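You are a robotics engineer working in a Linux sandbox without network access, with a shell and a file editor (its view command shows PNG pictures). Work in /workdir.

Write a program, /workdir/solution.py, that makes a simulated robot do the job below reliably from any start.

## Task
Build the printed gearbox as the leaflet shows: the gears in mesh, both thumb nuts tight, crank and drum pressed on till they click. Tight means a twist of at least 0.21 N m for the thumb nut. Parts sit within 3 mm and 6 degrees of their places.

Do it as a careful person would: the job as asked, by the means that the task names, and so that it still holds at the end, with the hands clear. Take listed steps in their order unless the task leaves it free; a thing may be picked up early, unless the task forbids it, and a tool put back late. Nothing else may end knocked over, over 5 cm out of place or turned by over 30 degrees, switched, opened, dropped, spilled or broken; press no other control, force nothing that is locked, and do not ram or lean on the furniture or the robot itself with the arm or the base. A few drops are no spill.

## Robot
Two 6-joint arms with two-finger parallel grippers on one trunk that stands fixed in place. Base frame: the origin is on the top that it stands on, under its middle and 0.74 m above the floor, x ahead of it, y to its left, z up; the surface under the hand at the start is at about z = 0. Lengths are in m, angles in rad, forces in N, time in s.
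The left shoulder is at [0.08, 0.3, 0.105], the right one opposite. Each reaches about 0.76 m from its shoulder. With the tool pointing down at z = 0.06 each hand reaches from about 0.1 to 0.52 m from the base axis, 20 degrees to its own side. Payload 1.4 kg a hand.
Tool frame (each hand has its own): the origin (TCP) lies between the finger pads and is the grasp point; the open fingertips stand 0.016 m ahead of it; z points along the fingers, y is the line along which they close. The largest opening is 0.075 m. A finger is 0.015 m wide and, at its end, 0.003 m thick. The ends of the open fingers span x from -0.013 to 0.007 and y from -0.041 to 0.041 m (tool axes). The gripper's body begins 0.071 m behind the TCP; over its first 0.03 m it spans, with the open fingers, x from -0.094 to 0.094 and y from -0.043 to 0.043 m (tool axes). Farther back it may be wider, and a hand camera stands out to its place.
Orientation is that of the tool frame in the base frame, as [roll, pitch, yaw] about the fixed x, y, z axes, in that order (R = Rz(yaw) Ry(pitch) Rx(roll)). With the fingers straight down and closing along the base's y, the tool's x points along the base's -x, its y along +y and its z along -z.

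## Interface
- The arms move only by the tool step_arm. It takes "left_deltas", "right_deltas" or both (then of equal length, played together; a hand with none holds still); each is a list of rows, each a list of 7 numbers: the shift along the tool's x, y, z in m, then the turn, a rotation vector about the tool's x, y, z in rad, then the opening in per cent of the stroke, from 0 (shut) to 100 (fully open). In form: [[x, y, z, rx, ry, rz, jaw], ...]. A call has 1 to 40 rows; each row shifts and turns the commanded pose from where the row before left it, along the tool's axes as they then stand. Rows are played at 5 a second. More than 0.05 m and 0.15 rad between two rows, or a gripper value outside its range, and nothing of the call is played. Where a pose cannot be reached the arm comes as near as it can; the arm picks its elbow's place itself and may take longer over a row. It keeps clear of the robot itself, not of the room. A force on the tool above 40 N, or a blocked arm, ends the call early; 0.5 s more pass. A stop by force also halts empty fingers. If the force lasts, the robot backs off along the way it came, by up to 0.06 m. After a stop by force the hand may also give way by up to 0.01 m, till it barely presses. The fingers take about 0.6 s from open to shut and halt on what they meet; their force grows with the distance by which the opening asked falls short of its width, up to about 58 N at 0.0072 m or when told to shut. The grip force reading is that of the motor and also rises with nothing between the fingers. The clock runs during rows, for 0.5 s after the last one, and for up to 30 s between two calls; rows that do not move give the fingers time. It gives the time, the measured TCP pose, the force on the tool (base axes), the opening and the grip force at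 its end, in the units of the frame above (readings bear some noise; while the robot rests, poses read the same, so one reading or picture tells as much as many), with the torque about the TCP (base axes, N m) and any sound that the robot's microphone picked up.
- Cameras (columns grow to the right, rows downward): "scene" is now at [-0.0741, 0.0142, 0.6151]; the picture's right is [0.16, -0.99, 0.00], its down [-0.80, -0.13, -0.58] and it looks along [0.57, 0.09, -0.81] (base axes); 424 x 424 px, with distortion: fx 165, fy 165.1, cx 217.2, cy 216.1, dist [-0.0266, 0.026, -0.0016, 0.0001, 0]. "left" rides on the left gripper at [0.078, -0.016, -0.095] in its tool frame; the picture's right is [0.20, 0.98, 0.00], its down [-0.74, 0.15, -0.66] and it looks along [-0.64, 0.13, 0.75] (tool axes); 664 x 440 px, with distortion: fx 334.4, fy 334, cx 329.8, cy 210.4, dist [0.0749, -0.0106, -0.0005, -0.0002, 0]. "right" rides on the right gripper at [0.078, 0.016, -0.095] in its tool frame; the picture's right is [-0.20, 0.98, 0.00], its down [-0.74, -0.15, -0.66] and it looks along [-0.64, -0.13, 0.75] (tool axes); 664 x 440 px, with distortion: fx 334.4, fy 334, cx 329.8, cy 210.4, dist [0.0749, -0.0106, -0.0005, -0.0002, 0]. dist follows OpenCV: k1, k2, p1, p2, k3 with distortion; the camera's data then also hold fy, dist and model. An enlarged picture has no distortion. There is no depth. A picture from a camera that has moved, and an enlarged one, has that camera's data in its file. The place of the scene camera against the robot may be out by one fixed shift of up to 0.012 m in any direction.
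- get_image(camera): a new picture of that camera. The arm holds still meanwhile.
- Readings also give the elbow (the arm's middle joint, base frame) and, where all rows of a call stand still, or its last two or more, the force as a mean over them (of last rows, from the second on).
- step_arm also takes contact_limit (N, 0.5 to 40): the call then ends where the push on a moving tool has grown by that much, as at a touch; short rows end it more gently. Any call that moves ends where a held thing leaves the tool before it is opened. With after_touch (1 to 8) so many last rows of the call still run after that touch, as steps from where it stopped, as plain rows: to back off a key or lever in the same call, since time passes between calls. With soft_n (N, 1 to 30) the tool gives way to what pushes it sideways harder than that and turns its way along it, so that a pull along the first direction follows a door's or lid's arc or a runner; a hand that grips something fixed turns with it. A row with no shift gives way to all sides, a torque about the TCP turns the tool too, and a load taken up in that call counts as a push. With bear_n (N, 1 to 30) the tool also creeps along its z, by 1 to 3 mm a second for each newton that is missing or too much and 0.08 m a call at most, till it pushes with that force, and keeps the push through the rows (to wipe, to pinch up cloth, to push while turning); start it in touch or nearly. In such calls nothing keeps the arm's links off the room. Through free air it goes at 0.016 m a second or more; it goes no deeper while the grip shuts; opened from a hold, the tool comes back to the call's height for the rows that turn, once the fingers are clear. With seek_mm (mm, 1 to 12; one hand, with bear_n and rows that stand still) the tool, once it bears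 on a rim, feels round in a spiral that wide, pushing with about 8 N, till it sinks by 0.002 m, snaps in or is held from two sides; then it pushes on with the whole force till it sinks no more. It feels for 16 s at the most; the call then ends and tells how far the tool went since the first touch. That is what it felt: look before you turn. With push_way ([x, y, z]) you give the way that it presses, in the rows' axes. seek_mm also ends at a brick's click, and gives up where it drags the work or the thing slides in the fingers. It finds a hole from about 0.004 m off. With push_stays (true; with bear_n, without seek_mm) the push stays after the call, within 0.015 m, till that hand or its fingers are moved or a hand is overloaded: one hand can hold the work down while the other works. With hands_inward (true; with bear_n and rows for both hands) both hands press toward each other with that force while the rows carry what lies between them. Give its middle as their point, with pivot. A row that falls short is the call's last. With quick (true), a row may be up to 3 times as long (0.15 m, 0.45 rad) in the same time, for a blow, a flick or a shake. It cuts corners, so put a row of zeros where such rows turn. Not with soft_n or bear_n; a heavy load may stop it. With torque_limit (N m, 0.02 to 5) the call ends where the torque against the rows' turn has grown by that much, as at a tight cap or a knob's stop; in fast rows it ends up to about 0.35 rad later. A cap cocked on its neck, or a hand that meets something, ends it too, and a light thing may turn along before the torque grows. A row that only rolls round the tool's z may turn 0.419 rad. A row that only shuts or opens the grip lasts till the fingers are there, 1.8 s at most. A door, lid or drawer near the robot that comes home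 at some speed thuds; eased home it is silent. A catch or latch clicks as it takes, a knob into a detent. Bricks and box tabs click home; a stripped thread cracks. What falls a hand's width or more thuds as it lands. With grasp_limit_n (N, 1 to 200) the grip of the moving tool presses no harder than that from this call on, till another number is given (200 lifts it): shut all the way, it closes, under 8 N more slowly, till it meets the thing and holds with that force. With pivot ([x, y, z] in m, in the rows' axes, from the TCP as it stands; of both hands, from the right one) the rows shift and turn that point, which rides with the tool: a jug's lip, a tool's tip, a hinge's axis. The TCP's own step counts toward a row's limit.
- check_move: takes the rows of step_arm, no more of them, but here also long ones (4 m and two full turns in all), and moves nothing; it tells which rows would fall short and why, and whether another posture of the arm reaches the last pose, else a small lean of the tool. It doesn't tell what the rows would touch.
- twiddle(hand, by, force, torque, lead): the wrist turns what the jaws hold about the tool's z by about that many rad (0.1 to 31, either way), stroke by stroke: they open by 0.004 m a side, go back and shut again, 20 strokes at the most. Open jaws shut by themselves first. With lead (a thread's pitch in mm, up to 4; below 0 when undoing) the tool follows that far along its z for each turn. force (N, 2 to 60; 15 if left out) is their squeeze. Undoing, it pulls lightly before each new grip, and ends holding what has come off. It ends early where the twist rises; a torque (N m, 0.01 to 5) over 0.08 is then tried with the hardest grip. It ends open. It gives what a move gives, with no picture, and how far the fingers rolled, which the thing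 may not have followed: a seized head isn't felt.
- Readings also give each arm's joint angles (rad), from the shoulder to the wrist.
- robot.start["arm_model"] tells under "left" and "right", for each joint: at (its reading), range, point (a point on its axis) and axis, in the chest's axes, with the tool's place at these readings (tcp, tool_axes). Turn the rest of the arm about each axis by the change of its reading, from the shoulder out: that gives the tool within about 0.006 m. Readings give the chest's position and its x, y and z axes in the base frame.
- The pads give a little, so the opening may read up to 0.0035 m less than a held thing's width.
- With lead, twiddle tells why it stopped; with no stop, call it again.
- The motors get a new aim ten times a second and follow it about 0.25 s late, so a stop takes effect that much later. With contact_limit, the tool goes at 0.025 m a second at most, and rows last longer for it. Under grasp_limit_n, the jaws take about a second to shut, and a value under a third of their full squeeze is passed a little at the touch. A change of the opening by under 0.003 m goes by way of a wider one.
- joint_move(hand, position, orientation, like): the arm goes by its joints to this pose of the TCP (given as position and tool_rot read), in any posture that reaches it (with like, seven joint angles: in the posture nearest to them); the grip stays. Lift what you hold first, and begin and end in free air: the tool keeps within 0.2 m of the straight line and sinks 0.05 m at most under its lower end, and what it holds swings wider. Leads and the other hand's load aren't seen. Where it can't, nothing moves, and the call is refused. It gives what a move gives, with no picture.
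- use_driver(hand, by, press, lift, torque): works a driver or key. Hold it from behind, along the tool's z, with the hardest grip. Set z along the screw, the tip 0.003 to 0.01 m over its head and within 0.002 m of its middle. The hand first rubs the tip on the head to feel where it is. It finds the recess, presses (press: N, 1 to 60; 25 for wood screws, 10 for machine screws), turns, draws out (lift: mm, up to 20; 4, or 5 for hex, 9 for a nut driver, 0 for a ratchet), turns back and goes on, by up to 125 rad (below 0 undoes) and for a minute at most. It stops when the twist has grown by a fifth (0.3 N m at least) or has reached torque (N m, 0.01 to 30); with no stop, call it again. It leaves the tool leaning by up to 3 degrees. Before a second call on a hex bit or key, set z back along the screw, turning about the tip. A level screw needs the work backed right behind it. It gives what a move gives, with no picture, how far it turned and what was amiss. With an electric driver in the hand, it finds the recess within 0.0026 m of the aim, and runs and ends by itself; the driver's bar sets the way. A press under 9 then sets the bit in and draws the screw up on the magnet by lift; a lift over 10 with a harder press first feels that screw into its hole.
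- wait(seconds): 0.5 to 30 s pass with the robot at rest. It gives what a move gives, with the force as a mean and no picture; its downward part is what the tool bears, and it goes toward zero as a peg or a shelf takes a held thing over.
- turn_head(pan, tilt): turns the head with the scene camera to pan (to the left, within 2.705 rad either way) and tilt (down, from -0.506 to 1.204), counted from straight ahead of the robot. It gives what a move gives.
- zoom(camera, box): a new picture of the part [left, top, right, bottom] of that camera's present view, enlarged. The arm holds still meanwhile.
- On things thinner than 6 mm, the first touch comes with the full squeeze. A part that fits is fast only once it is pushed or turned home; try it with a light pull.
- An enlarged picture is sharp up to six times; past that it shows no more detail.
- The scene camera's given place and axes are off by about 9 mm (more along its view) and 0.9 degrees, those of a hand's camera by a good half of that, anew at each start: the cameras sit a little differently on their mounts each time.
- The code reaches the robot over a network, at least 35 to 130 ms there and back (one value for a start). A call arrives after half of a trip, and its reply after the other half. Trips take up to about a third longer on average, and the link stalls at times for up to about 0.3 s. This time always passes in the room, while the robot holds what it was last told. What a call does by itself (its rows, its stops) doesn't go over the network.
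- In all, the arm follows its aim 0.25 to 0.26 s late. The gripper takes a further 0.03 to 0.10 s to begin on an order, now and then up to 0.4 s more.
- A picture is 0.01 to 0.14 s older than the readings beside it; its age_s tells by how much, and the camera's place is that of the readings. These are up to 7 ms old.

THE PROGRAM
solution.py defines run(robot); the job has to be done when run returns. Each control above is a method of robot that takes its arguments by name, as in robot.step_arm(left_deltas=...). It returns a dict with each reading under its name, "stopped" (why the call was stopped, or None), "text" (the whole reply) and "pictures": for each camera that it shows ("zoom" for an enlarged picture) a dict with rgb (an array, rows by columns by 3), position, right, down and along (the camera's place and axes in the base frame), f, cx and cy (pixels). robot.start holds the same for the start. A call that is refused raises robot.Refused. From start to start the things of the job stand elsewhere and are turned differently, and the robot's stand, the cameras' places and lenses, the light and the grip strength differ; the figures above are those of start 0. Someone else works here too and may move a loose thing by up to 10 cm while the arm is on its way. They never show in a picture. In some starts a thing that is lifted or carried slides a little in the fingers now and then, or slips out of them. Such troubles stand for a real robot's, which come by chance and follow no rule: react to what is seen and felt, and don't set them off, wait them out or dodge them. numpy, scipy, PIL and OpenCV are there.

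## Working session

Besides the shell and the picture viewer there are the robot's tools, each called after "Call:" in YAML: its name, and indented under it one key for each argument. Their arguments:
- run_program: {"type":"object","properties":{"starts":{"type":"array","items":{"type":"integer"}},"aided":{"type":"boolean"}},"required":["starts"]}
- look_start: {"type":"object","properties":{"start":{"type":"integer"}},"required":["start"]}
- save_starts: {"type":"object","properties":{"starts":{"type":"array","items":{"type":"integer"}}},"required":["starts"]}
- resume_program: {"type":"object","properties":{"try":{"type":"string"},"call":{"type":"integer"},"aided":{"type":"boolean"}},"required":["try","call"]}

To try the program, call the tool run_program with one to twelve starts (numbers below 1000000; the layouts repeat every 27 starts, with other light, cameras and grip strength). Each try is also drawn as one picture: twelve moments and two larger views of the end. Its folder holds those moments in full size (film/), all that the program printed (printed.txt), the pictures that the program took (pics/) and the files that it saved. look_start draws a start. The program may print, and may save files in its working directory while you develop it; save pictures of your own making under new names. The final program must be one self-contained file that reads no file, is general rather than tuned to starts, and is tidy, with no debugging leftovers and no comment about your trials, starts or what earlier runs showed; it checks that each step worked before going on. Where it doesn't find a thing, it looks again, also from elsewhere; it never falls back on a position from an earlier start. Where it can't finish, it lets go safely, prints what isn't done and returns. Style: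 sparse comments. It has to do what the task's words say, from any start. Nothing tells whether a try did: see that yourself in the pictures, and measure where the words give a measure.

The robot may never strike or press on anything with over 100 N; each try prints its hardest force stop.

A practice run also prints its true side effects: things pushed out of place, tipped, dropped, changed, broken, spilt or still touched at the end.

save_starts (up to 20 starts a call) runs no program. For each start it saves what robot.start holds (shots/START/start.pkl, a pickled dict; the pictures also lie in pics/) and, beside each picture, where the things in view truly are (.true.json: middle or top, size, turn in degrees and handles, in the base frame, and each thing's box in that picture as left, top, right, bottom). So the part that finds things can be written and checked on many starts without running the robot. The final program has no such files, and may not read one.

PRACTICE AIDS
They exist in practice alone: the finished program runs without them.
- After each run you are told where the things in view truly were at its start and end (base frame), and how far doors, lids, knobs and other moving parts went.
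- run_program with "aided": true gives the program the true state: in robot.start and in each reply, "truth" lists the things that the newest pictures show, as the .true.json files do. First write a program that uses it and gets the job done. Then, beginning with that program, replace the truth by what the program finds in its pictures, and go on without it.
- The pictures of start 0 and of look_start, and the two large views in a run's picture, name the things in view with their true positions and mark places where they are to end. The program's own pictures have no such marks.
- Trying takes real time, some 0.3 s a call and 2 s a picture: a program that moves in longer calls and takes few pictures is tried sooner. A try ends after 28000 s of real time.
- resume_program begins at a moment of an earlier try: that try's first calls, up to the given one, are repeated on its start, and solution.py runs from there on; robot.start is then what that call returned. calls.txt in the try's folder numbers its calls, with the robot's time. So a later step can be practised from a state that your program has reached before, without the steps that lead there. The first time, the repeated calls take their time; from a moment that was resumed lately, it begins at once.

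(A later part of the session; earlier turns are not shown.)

```bash
cd /workdir && sed -n 1180,1720p solution.py
```

```text
        ys, depth = ys[columns], np.where(self.bare.T, xs, -1e3).max(1)[columns] + self.CELL / 2
        far = depth > np.percentile(depth, 92) - 40
        a, b, _ = edge_line(ys[far], depth[far])
        self.walls.append(block(flat(a, 0, 0, -np.arctan(b)) @ flat(500, 0), 500, 2e3, 5, 2e3))
        near = depth < a + b * ys - 40
        if near.sum() > 25:
            a, b, on = edge_line(ys[near], depth[near])
            foot = max(np.split(ys[near][on], np.nonzero(np.diff(ys[near][on]) > 80)[0] + 1), key=len)
            self.walls.append(block(flat(a, 0, 0, -np.arctan(b)) @ flat(100, foot[0] + 215), 100, 225, 5, 280, slope=.42))

    def allowed(self, points):
        """Which of the points lie where a part could."""
        inside = clearance(self.walls, points[:, None] * (1, 1, 0), 0) > 0 if len(points) else True
        return inside & (points[:, 0] > -110) & (points[:, 1] > -380) & (np.abs(np.hypot(points[:, 0] - 20, points[:, 1]) - 500) < 455)

    def cell(self, points):
        return tuple(np.moveaxis(np.clip(np.round((points[..., :2] - self.CORNER) / self.CELL),
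                                         0, np.array(self.bare.shape) - 1).astype(int), -1, 0))

    def cells(self, step):
        """Points all over the table."""
        points = box(*[self.CORNER[k] + np.arange(0, self.bare.shape[k] * self.CELL, step) for k in (0, 1)], [0])
        return points[self.allowed(points)]

    def discount(self, points):
        """Counts the small spots at these points as bare table."""
        _, labels, stats, _ = cv2.connectedComponentsWithStats(1 - self.bare.astype(np.uint8))
        spots = labels[self.cell(points)]
        self.bare |= np.isin(labels, spots[stats[spots, 4] * self.CELL ** 2 < 3e4])

    def space(self, points):
        """How much bare table there is around each point."""
        return cv2.distanceTransform(self.bare.astype(np.uint8), cv2.DIST_L2, 3)[self.cell(points)] * self.CELL


# How a part is gripped: its width there, the height of the fingertips above its bottom, the offset along its x, and the yaws.
Hold = namedtuple('Hold', 'width height x yaws', defaults=(0., np.arange(0, 360, 12)))
HOLDS = {'long spacer': Hold(16, 8), 'short spacer': Hold(16, 2), 'pillar': Hold(16, 17), 'input pinion': Hold(16, 26),
         'output gear': Hold(16, 12.5), 'double gear': Hold(28.3, 12.5, 0, np.arange(9, 360, 36)), 'thumb nut': Hold(28, 4.5),
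         'winding drum': Hold(40, 1.5), 'crank': Hold(22, 2, 0, [0, 150, 165, 180, 195, 210]), 'cover': Hold(56, 1.5, 0, [0, 180])}
# Holds of a steeply tilted hand, which serve only to bring a part out of a tight place.
STEEP_HOLDS = {'crank': Hold(14, 19, 27.7), 'winding drum': Hold(40, 10), 'double gear': Hold(28.3, 12.5, 0, np.arange(9, 360, 12))}
STEEP = 28 * DEG
# Holds on a part that has fallen; their height is that of the middle of the pads.
RESCUE_HOLDS = {'pillar': [Hold(16, 25), Hold(16, 17)], 'long spacer': [Hold(16, 14)], 'short spacer': [Hold(16, 9.5)],
                'winding drum': [Hold(40, 11)], 'thumb nut': [Hold(28, 11)], 'input pinion': [Hold(16, 37), Hold(16, 22)],
                'output gear': [Hold(54, 9), Hold(16, 21)], 'double gear': [Hold(54, 9), Hold(54, 2), Hold(28.3, 21)],
                'crank': [Hold(14, 24, 27.7), Hold(22, 10)]}
# For a part that is let go: up to which lean it falls upright, up to which on its side, and the leans of its other rests.
FALLS = {'pillar': (13, 180, 90), 'long spacer': (20, 180, 90), 'short spacer': (40, 180, 90), 'winding drum': (50, 103, 90, 180),
         'input pinion': (22, 180, 101), 'crank': (28, 180, 90), 'thumb nut': (58, 103, 90, 180),
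         'output gear': (72, 92, 90, 135), 'double gear': (72, 92, 90, 180), 'cover': (10, 10, 0, 0)}
YAWS = np.arange(0, 360, 12) * DEG
TILTS = np.array([0, 8, -10, 16, -20, 24, -32, 32, 37, -38, 42, -44, 48, 55]) * DEG
PAD = np.array([1., 0., 9.])
SALUTE, TUCK, FOLD = np.array([[0, -35, 85, 62, 90, 0], [0, -15, 100, 80, 90, 0], [0, -25, 120, 80, 90, 0]]) * DEG
HIGH = 74.


class Part:
    """astray: it does not stand upright on the table."""

    def __init__(self, kind, T, spot=None, astray=False):
        self.kind, self.T, self.spot, self.astray = kind, T, spot, astray

    @property
    def middle(self):
        return middle_of(self.kind, self.T)

    @property
    def needs_rescue(self):
        return self.astray and self.kind in RESCUE_HOLDS

    def holds(self, tilt):
        return RESCUE_HOLDS[self.kind] if self.needs_rescue else [hold_of(self.kind, tilt)]

    def opening(self, hold):
        return hold.width + (10 if self.astray else 18)


def hold_of(kind, tilt):
    return (STEEP_HOLDS if abs(tilt) > STEEP else HOLDS).get(kind, HOLDS[kind])


def grasps(kind, tilt):
    """Poses of the tool in the part's frame."""
    hold = hold_of(kind, tilt)
    R = tool_down(np.array(hold.yaws)[:, None] * DEG, tilt)
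    return pose((hold.x, 0, hold.height + overhang(tilt)) - R @ PAD, R)


def overhang(tilt):
    """How far the fingertips reach below the middle of the pads."""
    return 7 * np.cos(tilt) + 6 * abs(np.sin(tilt))


def rescue_grasps(part, hold, tilt):
    """Poses of the tool that close square to the axis of a fallen part, and the tool's tilt that would stand it upright in each."""
    shape, axis, R = SHAPES[part.kind], part.T[:3, 2], tool_down(YAWS[:, None], tilt)
    R = R[np.abs(R[:, :, 1] @ axis) < .3]
    R = rot(unit(np.cross(axis, R[:, :, 1])) * np.arcsin(R[:, :, 1] @ axis)[:, None]) @ R
    side = np.where((R[:, :, 2] @ axis > 0) & (part.kind in REVERSIBLE), -1, 1)
    points = apply(part.T, (hold.x, 0, shape.middle[2])) + np.outer(side * (hold.height - shape.middle[2]), axis)
    floor = underside(part.kind, part.T) + 1.5 + overhang(tilt) + np.abs(R[:, 2, 1]) * (hold.width / 2 + 9)
    points[:, 2] = np.maximum(points[:, 2], floor)
    return pose(points - R @ PAD, R), np.arctan2(-side * (R[:, :, 0] @ axis), -side * (R[:, :, 2] @ axis))


class Mover:
    """Knows where things are, and moves one arm at a time among them."""

    def __init__(self, robot):
        self.robot, self.calibration = robot, Calibration()
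        self.head = Head(robot, self.calibration)
        self.arms = [Arm(robot, hand, self.calibration) for hand in ('left', 'right')]
        self.room, self.loose, self.built, self.shunned = None, [], [], []

    @property
    def base(self):
        return self.calibration.base

    def things(self, without=None):
        return [(part.kind, T @ part.T) for parts, T in ((self.loose, np.eye(4)), (self.built, self.base))
                for part in parts if part is not without]

    def obstacles(self, arm, without=None):
        other = self.arms[arm is self.arms[0]]
        centres, radii = other.balls(SALUTE * (0, 1, 1, 1, 1, 1), 75)
        blocks = [block(pose(c), 0, 0, r + 5, c[2] + r, c[2] - r) for c, r in zip(centres, radii - 8) if r > 12]
        blocks += [block(flat(*other.chain.foot), 0, 0, 57, 125), *BODY, *self.room.walls, *blocks_of('base', self.base)]
        for part in self.built:
            blocks += blocks_of(part.kind, self.base @ part.T) * (part is not without)
        for part in self.loose:
            blocks += blocks_of(part.kind, part.T, 2) * (part is not without)
        return blocks

    @staticmethod
    def leeway(arm, q, blocks, gap=None):
        centres, radii = arm.balls(q, gap)
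        hand = len(radii) - sum(map(len, arm.limbs))
        turret = clearance([block(flat(*arm.chain.foot), 0, 0, 58, 125)], centres[..., :hand, :], radii[:hand])
        M = arm.chain.links(q)[1]
        X = (centres[..., :hand, :] - M[..., None, :3, 3]) @ M[..., :3, :3] - arm.chain.points[1]
        upper_arm = np.linalg.norm(np.maximum(np.abs(X - (0, 0, 140)) - (20, 20, 120), 0), axis=-1) - 10 - radii[:hand]
        return np.min([clearance(blocks, centres, radii), turret, upper_arm.min(-1),
                       (centres[..., 2] - radii)[..., radii > 1.5].min(-1) - 7], 0)

    def costs(self, arm, ways, blocks, gap):
        """How awkward each way (a few poses of the tool) is; infinite where it cannot be gone."""
        q = arm.chain.solve(ways)
        margin, cost = arm.margin(q).min(1), np.full(len(q), np.inf)
        ok = margin > .025
        if ok.any():
            leeway = np.maximum(self.leeway(arm, q[ok], blocks, gap).min(1), -5)
            cost[ok] = np.where(leeway > -4.5, 8 * np.exp(-leeway / 3) + np.exp(-leeway / 15), np.inf)
            cost[ok] += 3 * np.exp(-margin[ok] / .06) + .08 * q[ok, 0, 5] ** 2 + 2 * (q[ok, 0, 4] - np.pi / 2) ** 2
        return cost + self.aversion(arm, ways[:, 0])

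    def aversion(self, arm, poses):
        """A cost for being near a pose from which something has failed."""
        apart = [np.linalg.norm((poses - T)[:, :3] * (1, 1, 1, 1 / 80), axis=(1, 2)) for culprit, T in self.shunned if culprit is arm]
        return sum(4 * np.exp(-(a / .35) ** 2) for a in apart)

    def persist(self, attempt, *arguments, patience=80):
        """Repeats an attempt till it gives something other than False."""
        reason = 'it cannot be brought there'
        while patience > 0:
            try:
                if attempt(*arguments) is not False:
                    return
                patience -= 8
            except (Trouble, self.robot.Refused, ValueError, cv2.error) as trouble:
                reason, patience = trouble, patience - (1 if isinstance(trouble, NoWay) else 6)
                if not isinstance(trouble, NoWay):
                    print(f'Setback: {trouble}.')
        raise Trouble(reason)

    @contextmanager
    def trying(self, arm, T):
        try:
            yield
        except Trouble:
            self.shunned.append((arm, T))
            raise

    @staticmethod
    def in_view(arm, poses, points):
        """Which points the hand's camera has before it, clear of the fingers, from each pose."""
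        cameras = poses @ arm.eye
        X = (points - cameras[..., None, :3, 3]) @ cameras[..., :3, :3]
        return ((np.abs(X[..., 0]) < .9 * X[..., 2]) & (X[..., 1] > -.58 * X[..., 2])
                & (X[..., 1] < .25 * X[..., 2]) & (X[..., 2] < 420))

    def view_of_base(self, arm, poses):
        return self.in_view(arm, poses, apply(self.base, box(np.linspace(-125, 125, 7), (-45, 0, 45), [12]))).mean(-1)

    @staticmethod
    def lowest(arm, q):
        centres, radii = arm.balls(q)
        return (centres[..., 2] - radii).min(-1)

    def rise(self, arm, q, blocks):
        """Joint angles from q up to where the hand passes over everything on the table."""
        T, lack = arm.chain.forward(q), HIGH - self.lowest(arm, q)
        if lack < 1:
            return q[None]
        out, best = np.r_[unit(T[:2, 3] - arm.chain.foot), 0], (-np.inf, q[None])
        for tilt, back in ((0, 0), (8, 0), (16, 0), (0, 30), (8, 30), (25, 10), (16, 50), (-10, 0), (0, -30), (-15, -30)):
            top = pose(T[:3, 3] + lack * UP - back * out, rot(np.cross(out, UP) * tilt * DEG) @ T[:3, :3])
            if arm.margin(arm.chain.solve(top)) > 0:
                path = arm.chain.solve(between(T, shifted(top, UP * (HIGH - self.lowest(arm, arm.chain.solve(top)))), 6))
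                if arm.margin(path[1:]).min() > .02:
                    leeway = self.leeway(arm, path, blocks)
                    if leeway.min() > min(leeway[0] - .5, 12):
                        return path
                    best = max(best, (leeway[1:].min(), path), key=lambda b: b[0])
        return best[1]

    def travel(self, arm, goal, then=()):
        """Takes the hand over everything to a pose or to joint angles, if it can go on from there to the
        poses in then. The other arm makes way first."""
        other = self.arms[arm is self.arms[0]]
        if goal is not SALUTE and np.abs(other.q - SALUTE).max() > .25:
            self.travel(other, SALUTE)
        arm.regain()
        blocks = self.obstacles(arm)
        up, down = (self.rise(arm, q, blocks) for q in (arm.q, arm.chain.solve(goal) if goal.ndim == 2 else goal))
        a, b = up[-1], down[-1]
        tucked, folded = ([np.r_[q[0], posture[1:5], q[5]] for q in (a, b)] for posture in (TUCK, FOLD))
        routes, arrival = [], [*down[::-1][1:], *map(arm.chain.solve, then)]
        for stops in ([], self.rise(arm, (a + b) / 2, blocks)[-1:], tucked[:1],
                      tucked[1:], tucked, [TUCK], [tucked[0], TUCK, tucked[1]], folded):
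            stops = [a, *stops, b]
            path = np.vstack([np.linspace(p, q, 14) for p, q in zip(stops, stops[1:])])
            leeway = np.minimum(self.leeway(arm, path, blocks),
                                2 * (self.lowest(arm, path) - min(HIGH, *self.lowest(arm, path[[0, -1]])) + 15))
            if leeway.min() > min(leeway[0] - 2, -3):
                routes.append((max(min(leeway[0] - 2, leeway[-1] - 2, 15) - leeway.min(), 0), stops, path[::len(path) // 20 + 1]))
        for _, stops, samples in sorted(routes, key=lambda route: route[0]):
            barred = self.barred(arm, [*up[1:], *samples, b, *arrival])
            if not barred:
                tight = self.leeway(arm, np.vstack([samples, down]), BODY + self.room.walls).min() < 15
                return arm.follow(np.vstack([up[1:-1], stops, down[::-1][1:]]), *(13, .05) * int(tight))
            if barred <= len(arrival) + 1:
                break
        else:
            self.back_out(arm, blocks)
        raise NoWay('there is no free way')

    def back_out(self, arm, blocks):
        """Takes a hand that is hemmed in a short way to where it has more room."""
        ways = shifted(arm.T, box((-35, 0, 35), (-35, 0, 35), (0, 20))[:, None] * [[.5], [1]])
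        costs = self.costs(arm, ways, blocks, None)
        for way in ways[costs.argsort()[:np.sum(costs < 15)]]:
            if not self.barred(arm, arm.chain.solve(way)):
                return arm.line(*way, speed=13)

    def barred(self, arm, path):
        """How many of the last joint angles of a path the robot's own body keeps the arm from."""
        rows = arm.rows(arm.chain.forward(np.array([q - arm.error(q) for q in path[-40:]])))[0]
        try:
            text = self.robot.check_move(**{arm.name + '_deltas': rows})['text']
        except self.robot.Refused as refusal:
            return 0
        first = re.search(r'row (\d+): the arm would meet', text)
        return len(rows) + 1 - int(first[1]) if first else 0


# The leaflet's order: the part, its pin or post, and the height of its seat (for a nut, where its thread takes).
Step = namedtuple('Step', 'kind spot height')
STEPS = [Step(*step) for step in (
    ('long spacer', 'D', 12), ('short spacer', 'C', 12), ('input pinion', 'A', 12), ('double gear', 'B', 12),
    ('double gear', 'C', 23), ('short spacer', 'B', 34), ('output gear', 'D', 34), *[('pillar', post, 12) for post in POSTS],
    ('cover', 'posts', 46), ('thumb nut', 'threaded 1', 61),
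    ('thumb nut', 'threaded 2', 61), ('crank', 'A', 58), ('winding drum', 'D', 58))]
TILES = [(300, 130), (60, 130), (540, 130), (300, -190), (300, 450), (60, -190), (60, 450), (540, -190), (540, 450)]


def shade(kind):
    """A rough solid of a part that only hides what lies behind it."""
    if kind == 'cover':
        return SHAPES[kind].solids
    return [(rod(r + .7, 0, top + .5, x=x, n=14), COLOUR[kind], None) for x, r, top in COLUMNS[kind]]


class Surveyor(Mover):
    """Finds the base and the loose parts."""

    def __init__(self, robot):
        super().__init__(robot)
        self.stale, self.accident, self.barren, self.scenery, self.facing = False, None, [], [], {}

    def scan(self):
        views = [self.head.look()] + [self.head.look((*tile, 0), 215) for tile in TILES]
        for arm in self.arms:
            centres, radii = arm.balls(arm.q, 75)
            for view in views:
                view.hide_balls(centres, radii * .9 + 3)
        return views

    def spot_base(self, views):
        for view in views[1:]:
            fit = find_base(view, self.room.allowed)
            if fit:
                self.calibration.set_base(fit.T)
                self.head.learn(view, fit)
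                return
        raise Trouble('the base is not to be seen')

    def begin(self):
        for arm in self.arms:
            if self.room:
                self.travel(arm, SALUTE)
            else:
                arm.follow([TUCK, SALUTE])
        views = self.scan()
        self.room = Room(views)
        self.spot_base(views)
        sights = 0
        for arm, outlook in product(self.arms[::-1], ((175, 0, 0), (125, -50, .9), (115, 50, -.9))):
            with suppress(Trouble):
                self.persist(self.overlook, arm, *outlook, patience=18)
                sights += 1
        if sights < 2:
            raise Trouble('the base is not to be seen from near by')
        for view in views:
            view.camera = self.head.camera
        self.room = Room(views)
        self.take_stock(views[1:])
        self.search()
        self.room.discount(np.array([part.middle for part in self.loose]).reshape(-1, 3))
        self.scenery, self.stale = self.leads(views[1:], RESCUE_HOLDS, []), False

    def survey(self):
        """Looks the whole table over afresh."""
        for arm in self.arms:
            self.travel(arm, SALUTE)
        views = self.scan()
        if self.calibration.cover[-1, -1] > 25:
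            # Under its cover the base is known only from near by.
            with suppress(Trouble):
                self.spot_base(views)
        before = self.loose
        self.loose = [part for part in before if not any(view.usable(view.pixel(part.middle)) for view in views)]
        self.accident = self.base[:3, 3] if self.accident is None else self.accident
        self.take_stock(views[1:], before)
        self.stale = False
        self.search()

    def missing(self):
        kinds = [step.kind for step in STEPS]
        for part in self.built + self.loose + [arm.held for arm in self.arms if arm.held]:
            kinds.remove(part.kind)
        return kinds

    def beside_base(self, points):
        on_base = (np.abs(apply(inv(self.base), points)[:, :2]) < (125, 45)).all(1)
        on_feet = (np.abs(np.abs(points[:, :2]) - (60, 300)) < (30, 90)).all(1)
        return self.room.allowed(points) & ~on_base & ~on_feet

    def take_stock(self, views, before=()):
        """Notes the upright parts in the views. After an accident, whatever is new is inspected from near by."""
        known, leads = [(2, part.kind, part.T) for part in self.loose], []
        sights = [sight for view in views for sight in find_parts(view, sorted(set(self.missing())), self.beside_base)]
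        for quality, kind, T in distinct(known + sights)[len(known):]:
            part = Part(kind, T)
            same = [old for old in before if old.kind == kind and np.hypot(*(old.middle - part.middle)[:2]) < 12]
            if kind in self.missing() and (same or self.accident is None):
                self.loose.append(same[0] if same else part)
            else:
                leads.append((-quality, kind, part.middle))
        if self.accident is not None:
            plate = apply(self.base, box(np.arange(-112, 113, 28), (-28, 0, 28), [12]))
            leads += [*self.leads(views, set(self.missing()) - {'cover'}, plate), (0, 'cover', self.accident)]
            odds = (lambda lead: lead[0] + np.linalg.norm(lead[2] - self.accident) / 200
                    + self.fruitless(*lead[1:]) + 2 * self.familiar(*lead[1:]))
            tried = []
            for _, kind, point in sorted(leads, key=odds):
                fresh = all(np.linalg.norm(point - other) > 22
                            for other in tried + [part.middle for part in self.loose if part.kind == kind])
                if kind in self.missing() and fresh and len(tried) < 4 and self.fruitless(kind, point) < 3:
                    tried.append(point)
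                    with suppress(Trouble):
                        self.barren.append((kind, point))
                        self.inspect_cover(point) if kind == 'cover' else self.inspect(kind, point)

    def leads(self, views, kinds, likely):
        return [(unlike, kind, point) for kind, view in product(sorted(kinds), views)
                for unlike, point in self.strays(view, kind, view.ground(view.size / 2, 15), likely)]

    def familiar(self, kind, point):
        """Whether something that resembles this part has been there all along."""
        return any(other == kind and np.hypot(*(point - place)[:2]) < 25 for _, other, place in self.scenery)

    def fruitless(self, kind, point):
        return sum(other == kind and np.linalg.norm(point - place) < 22 for other, place in self.barren)

    def sifted(self, view, kind, without=None):
        """The view without the robot and the known things that have this part's colour."""
        view, colour, scale = view.fork(), COLOUR[kind], view.scale(view.ground(view.size / 2))
        for other, T in self.things(without):
            if COLOUR[other] == colour:
                view.hide(SHAPES[other].hulls, T, (2.5 if T[2, 3] > 6 else 6) * view.scale(T[:3, 3]))
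        view.hide([corners for corners, hue in LABELS if hue == colour], self.base, 1.5 * scale)
        if colour in ('white', 'black'):
            view.hide(SHAPES['base'].hulls[1:], self.base, 1.5 * scale)
            view.hide(BODY_HULLS, np.eye(4), 14 * scale)
            for arm in self.arms:
                view.hide_balls(*arm.links())
        return view

    def strays(self, view, kind, point, likely):
        """Spots that nothing known accounts for, as far away as point: how unlike this part each is, and its place."""
        view, found = self.sifted(view, kind), []
        if COLOUR[kind] == 'white':
            # Before anything pale only its edges tell; they are looked for at the likely points.
            found = outlines(view, kind, likely)
            plates = np.zeros_like(view.blind)
            for other, T in [('base', self.base)] + self.things():
                view.paint(plates, SHAPES[other].hulls, T, int(COLOUR[other] == 'grey'))
            view.blind |= cv2.dilate(plates, np.ones((int(4 * view.scale(point)) | 1,) * 2))
        found += patches(view, kind, point)
        return [(unlike, X)
                for unlike, X in found if unlike < 1.7 and self.room.allowed(X[None])[0] and clearance(BODY, X[None], 0) > -10]

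    def vantage(self, arm, point, distances, rays):
        """The cost and the pose of a steep, clear view of a point, from another side than along rays."""
        R = np.concatenate([tool_down(YAWS[:, None], tilt) for tilt in (-.5, -.25, 0, .25, .5)] * len(distances))
        distance, ray = np.repeat(distances, len(R) // len(distances)), R @ arm.eye[:3, :3] @ unit(np.array([0, -.25, 1]))
        poses, blocks = pose(point - ray * distance[:, None] - R @ arm.eye[:3, 3], R), self.obstacles(arm)
        cost = self.costs(arm, shifted(poses, UP * np.array([0, -18])[:, None, None]).swapaxes(0, 1), blocks, 75)
        cost += distance / 150 + 3 * (1 + ray[:, 2]) + 5 * (np.abs(arm.chain.solve(poses)[:, 0] - arm.q[0]) > np.pi)
        cost += 2. * (clearance(blocks, point - ray[:, None] * np.arange(25, 80, 10)[:, None], 6) < 0)
        cost += sum(5 * np.exp(-(np.linalg.norm(ray - other, axis=1) / .45) ** 2) for other in rays)
        return cost.min(), arm, poses[cost.argmin()]

    def go_and_see(self, arms, *sight):
        """Takes one of the arms to a vantage where it has not been yet; gives that arm."""
        for _ in range(4):
            cost, arm, T = min((self.vantage(arm, *sight) for arm in arms), key=lambda choice: choice[0])
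            if cost < np.inf:
                self.shunned.append((arm, T))
                arm.opening = 75
                with suppress(NoWay):
                    self.travel(arm, T)
                    return arm
        raise NoWay('the place is out of sight')

    def inspect(self, kind, point):
        """Looks from two sides at what lies near a point, and takes it into stock if it is such a part."""
        views, rays, arms = [], [], self.arms
        weight, pull = .02 * np.eye(3), .02 * point
        for _ in range(2):
            arms = [arm := self.go_and_see(arms, point, (165, 210, 270), rays)]
            view = arm.look(point, SHAPES[kind].radius + 45)
            found = self.strays(view, kind, point, point + box((-26, 0, 26), (-26, 0, 26), [-min(point[2], 14)]))
            if not found:
                raise Trouble(f'there is no {kind}')
            rays.append(unit(min(found, key=lambda patch: patch[0] + np.linalg.norm(patch[1] - point) / 20)[1] - view.camera[:3, 3]))
            across = np.eye(3) - np.outer(rays[-1], rays[-1])
            weight, pull = weight + across, pull + across @ view.camera[:3, 3]
            point = np.linalg.solve(weight, pull)
            views.append(self.sifted(arm.look(point, SHAPES[kind].radius + 20), kind))
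        quality, T = any_pose(views, kind, point)
        middle, things = middle_of(kind, T), [b for thing in [('base', self.base)] + self.things() for b in blocks_of(*thing)]
        rests = -10 < underside(kind, T) < 10 or -5 < clearance(things, middle[None], 0) < SHAPES[kind].radius + 5
        new = all(np.linalg.norm(middle - part.middle) > 15 for part in self.loose)
        if rests and new and quality > (.65 if self.familiar(kind, middle) else .5 if COLOUR[kind] == 'white' else .35):
            self.recover(kind, right_way_up(kind, T, self.facing.get(kind, UP) + UP / 3))

    def inspect_cover(self, point):
        view = self.go_and_see(self.arms, point, (290, 330), []).look()
        beside = view.fork()
        beside.hide(SHAPES['base'].hulls, self.base, 6)
        fit = find_cover(view, beside, point, self.base)
        if fit.share > .5 and fit.support > .2:
            self.recover('cover', fit.T)

    def recover(self, kind, T):
        astray = lean_of(T) > (2 if kind == 'cover' else 7) * DEG or T[2, 3] > 6
        self.loose.append(Part(kind, T if astray else upright(T), astray=astray))
        self.barren.pop()

    def search(self):
        """Looks with the hands' cameras for what is missing, first where the scene camera does not see."""
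        cells = self.room.cells(20)
        need = np.where(self.room.seen[self.room.cell(cells)], 1., 8.)
        if self.accident is not None:
            need *= 1 + 20 * np.exp(-np.linalg.norm(cells - self.accident, axis=1) / 80)
        for _ in range(10 if self.accident is None else 6):
            if not self.missing():
                return
            choices = []
            for arm in self.arms:
                poses = np.array([pose((*arm.chain.foot, 115) + rot(UP * bearing) @ (radius, 0, 0), tool_down(bearing + yaw, tilt))
                                  for bearing in np.arange(-135, 181, 22.5) * DEG
                                  for radius in (130, 200, 280, 350) for yaw in (-1.5, 0, 1.5) for tilt in (0, .3)])
                poses = poses[self.costs(arm, poses[:, None], self.obstacles(arm), None) < 1.5]
                choices += [(covered @ need, arm, T, covered) for T, covered in zip(poses, self.in_view(arm, poses, cells))]
            _, arm, T, covered = max(choices, key=lambda choice: choice[0])
            need[covered] *= .1
            with suppress(Trouble):
                self.travel(arm, T)
                view = arm.look()
                view.hide_balls(*arm.links())
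                self.take_stock([view])

    def overlook(self, arm, height, along, roll):
        """Takes the hand to where its camera has the base before it; gives the base's pose as seen from there."""
        offsets = box(np.arange(-240, 241, 40), np.arange(-275, 276, 55), [0])
        places = apply(self.base, offsets[np.argsort(np.linalg.norm(offsets, axis=1))] + (along, 0, height))
        poses = pose(places[:, None], np.concatenate([tool_down(YAWS[:, None], tilt) for tilt in (0, .25, .5)])).reshape(-1, 4, 4)
        poses = poses[arm.margin(arm.chain.solve(poses)) > .12][:1200]
        if not len(poses):
            raise NoWay('the base is out of reach')
        q = arm.chain.solve(poses)
        cost = np.exp((min(height - 100, 50) - self.leeway(arm, q, self.obstacles(arm))) / 10) * .3 - 2 * self.view_of_base(arm, poses)
        cost += ((q[:, 5] - roll) ** 2 + 1.5 * (1 + poses[:, 2, 2])
                 + np.linalg.norm(poses[:, :3, 3] - apply(self.base, (along, 0, height)), axis=1) / 150)
        cost += 4. * ~self.in_view(arm, poses, apply(self.base, [(along, 0, 40)]))[:, 0]
        T = poses[(cost + self.aversion(arm, poses)).argmin()]
        with self.trying(arm, T):
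            self.travel(arm, T)
            return self.sight_base(arm, arm.look())

    def sight_base(self, arm, view):
        """The base's pose as this view shows it."""
        on_top = [(apply(part.T, v), *rest) for part in self.built for v, *rest in shade(part.kind)]
        shape = Shape(SHAPES['base'].solids + on_top, BASE_LINES)
        for part in self.loose:
            view.hide([v for v, *_ in shade(part.kind)], part.T, 4)
        if arm.held:
            view.hide(SHAPES[arm.held.kind].hulls, arm.T @ arm.held.T, 4)
        self.calibration.loosen_base(.05, .15)
        for _ in range(2):
            sigma = 1.5 * arm.doubt(self.base, True) + (.3, .3, .3, 1, 1, 1)
            fit = fit_plate(view, shape, self.base, sigma)
            if fit.share > .3 and fit.support > .25 and fit.count > 50:
                return arm.learn(view, fit)
            self.calibration.loosen_base(3, 10)
        self.stale = True
```

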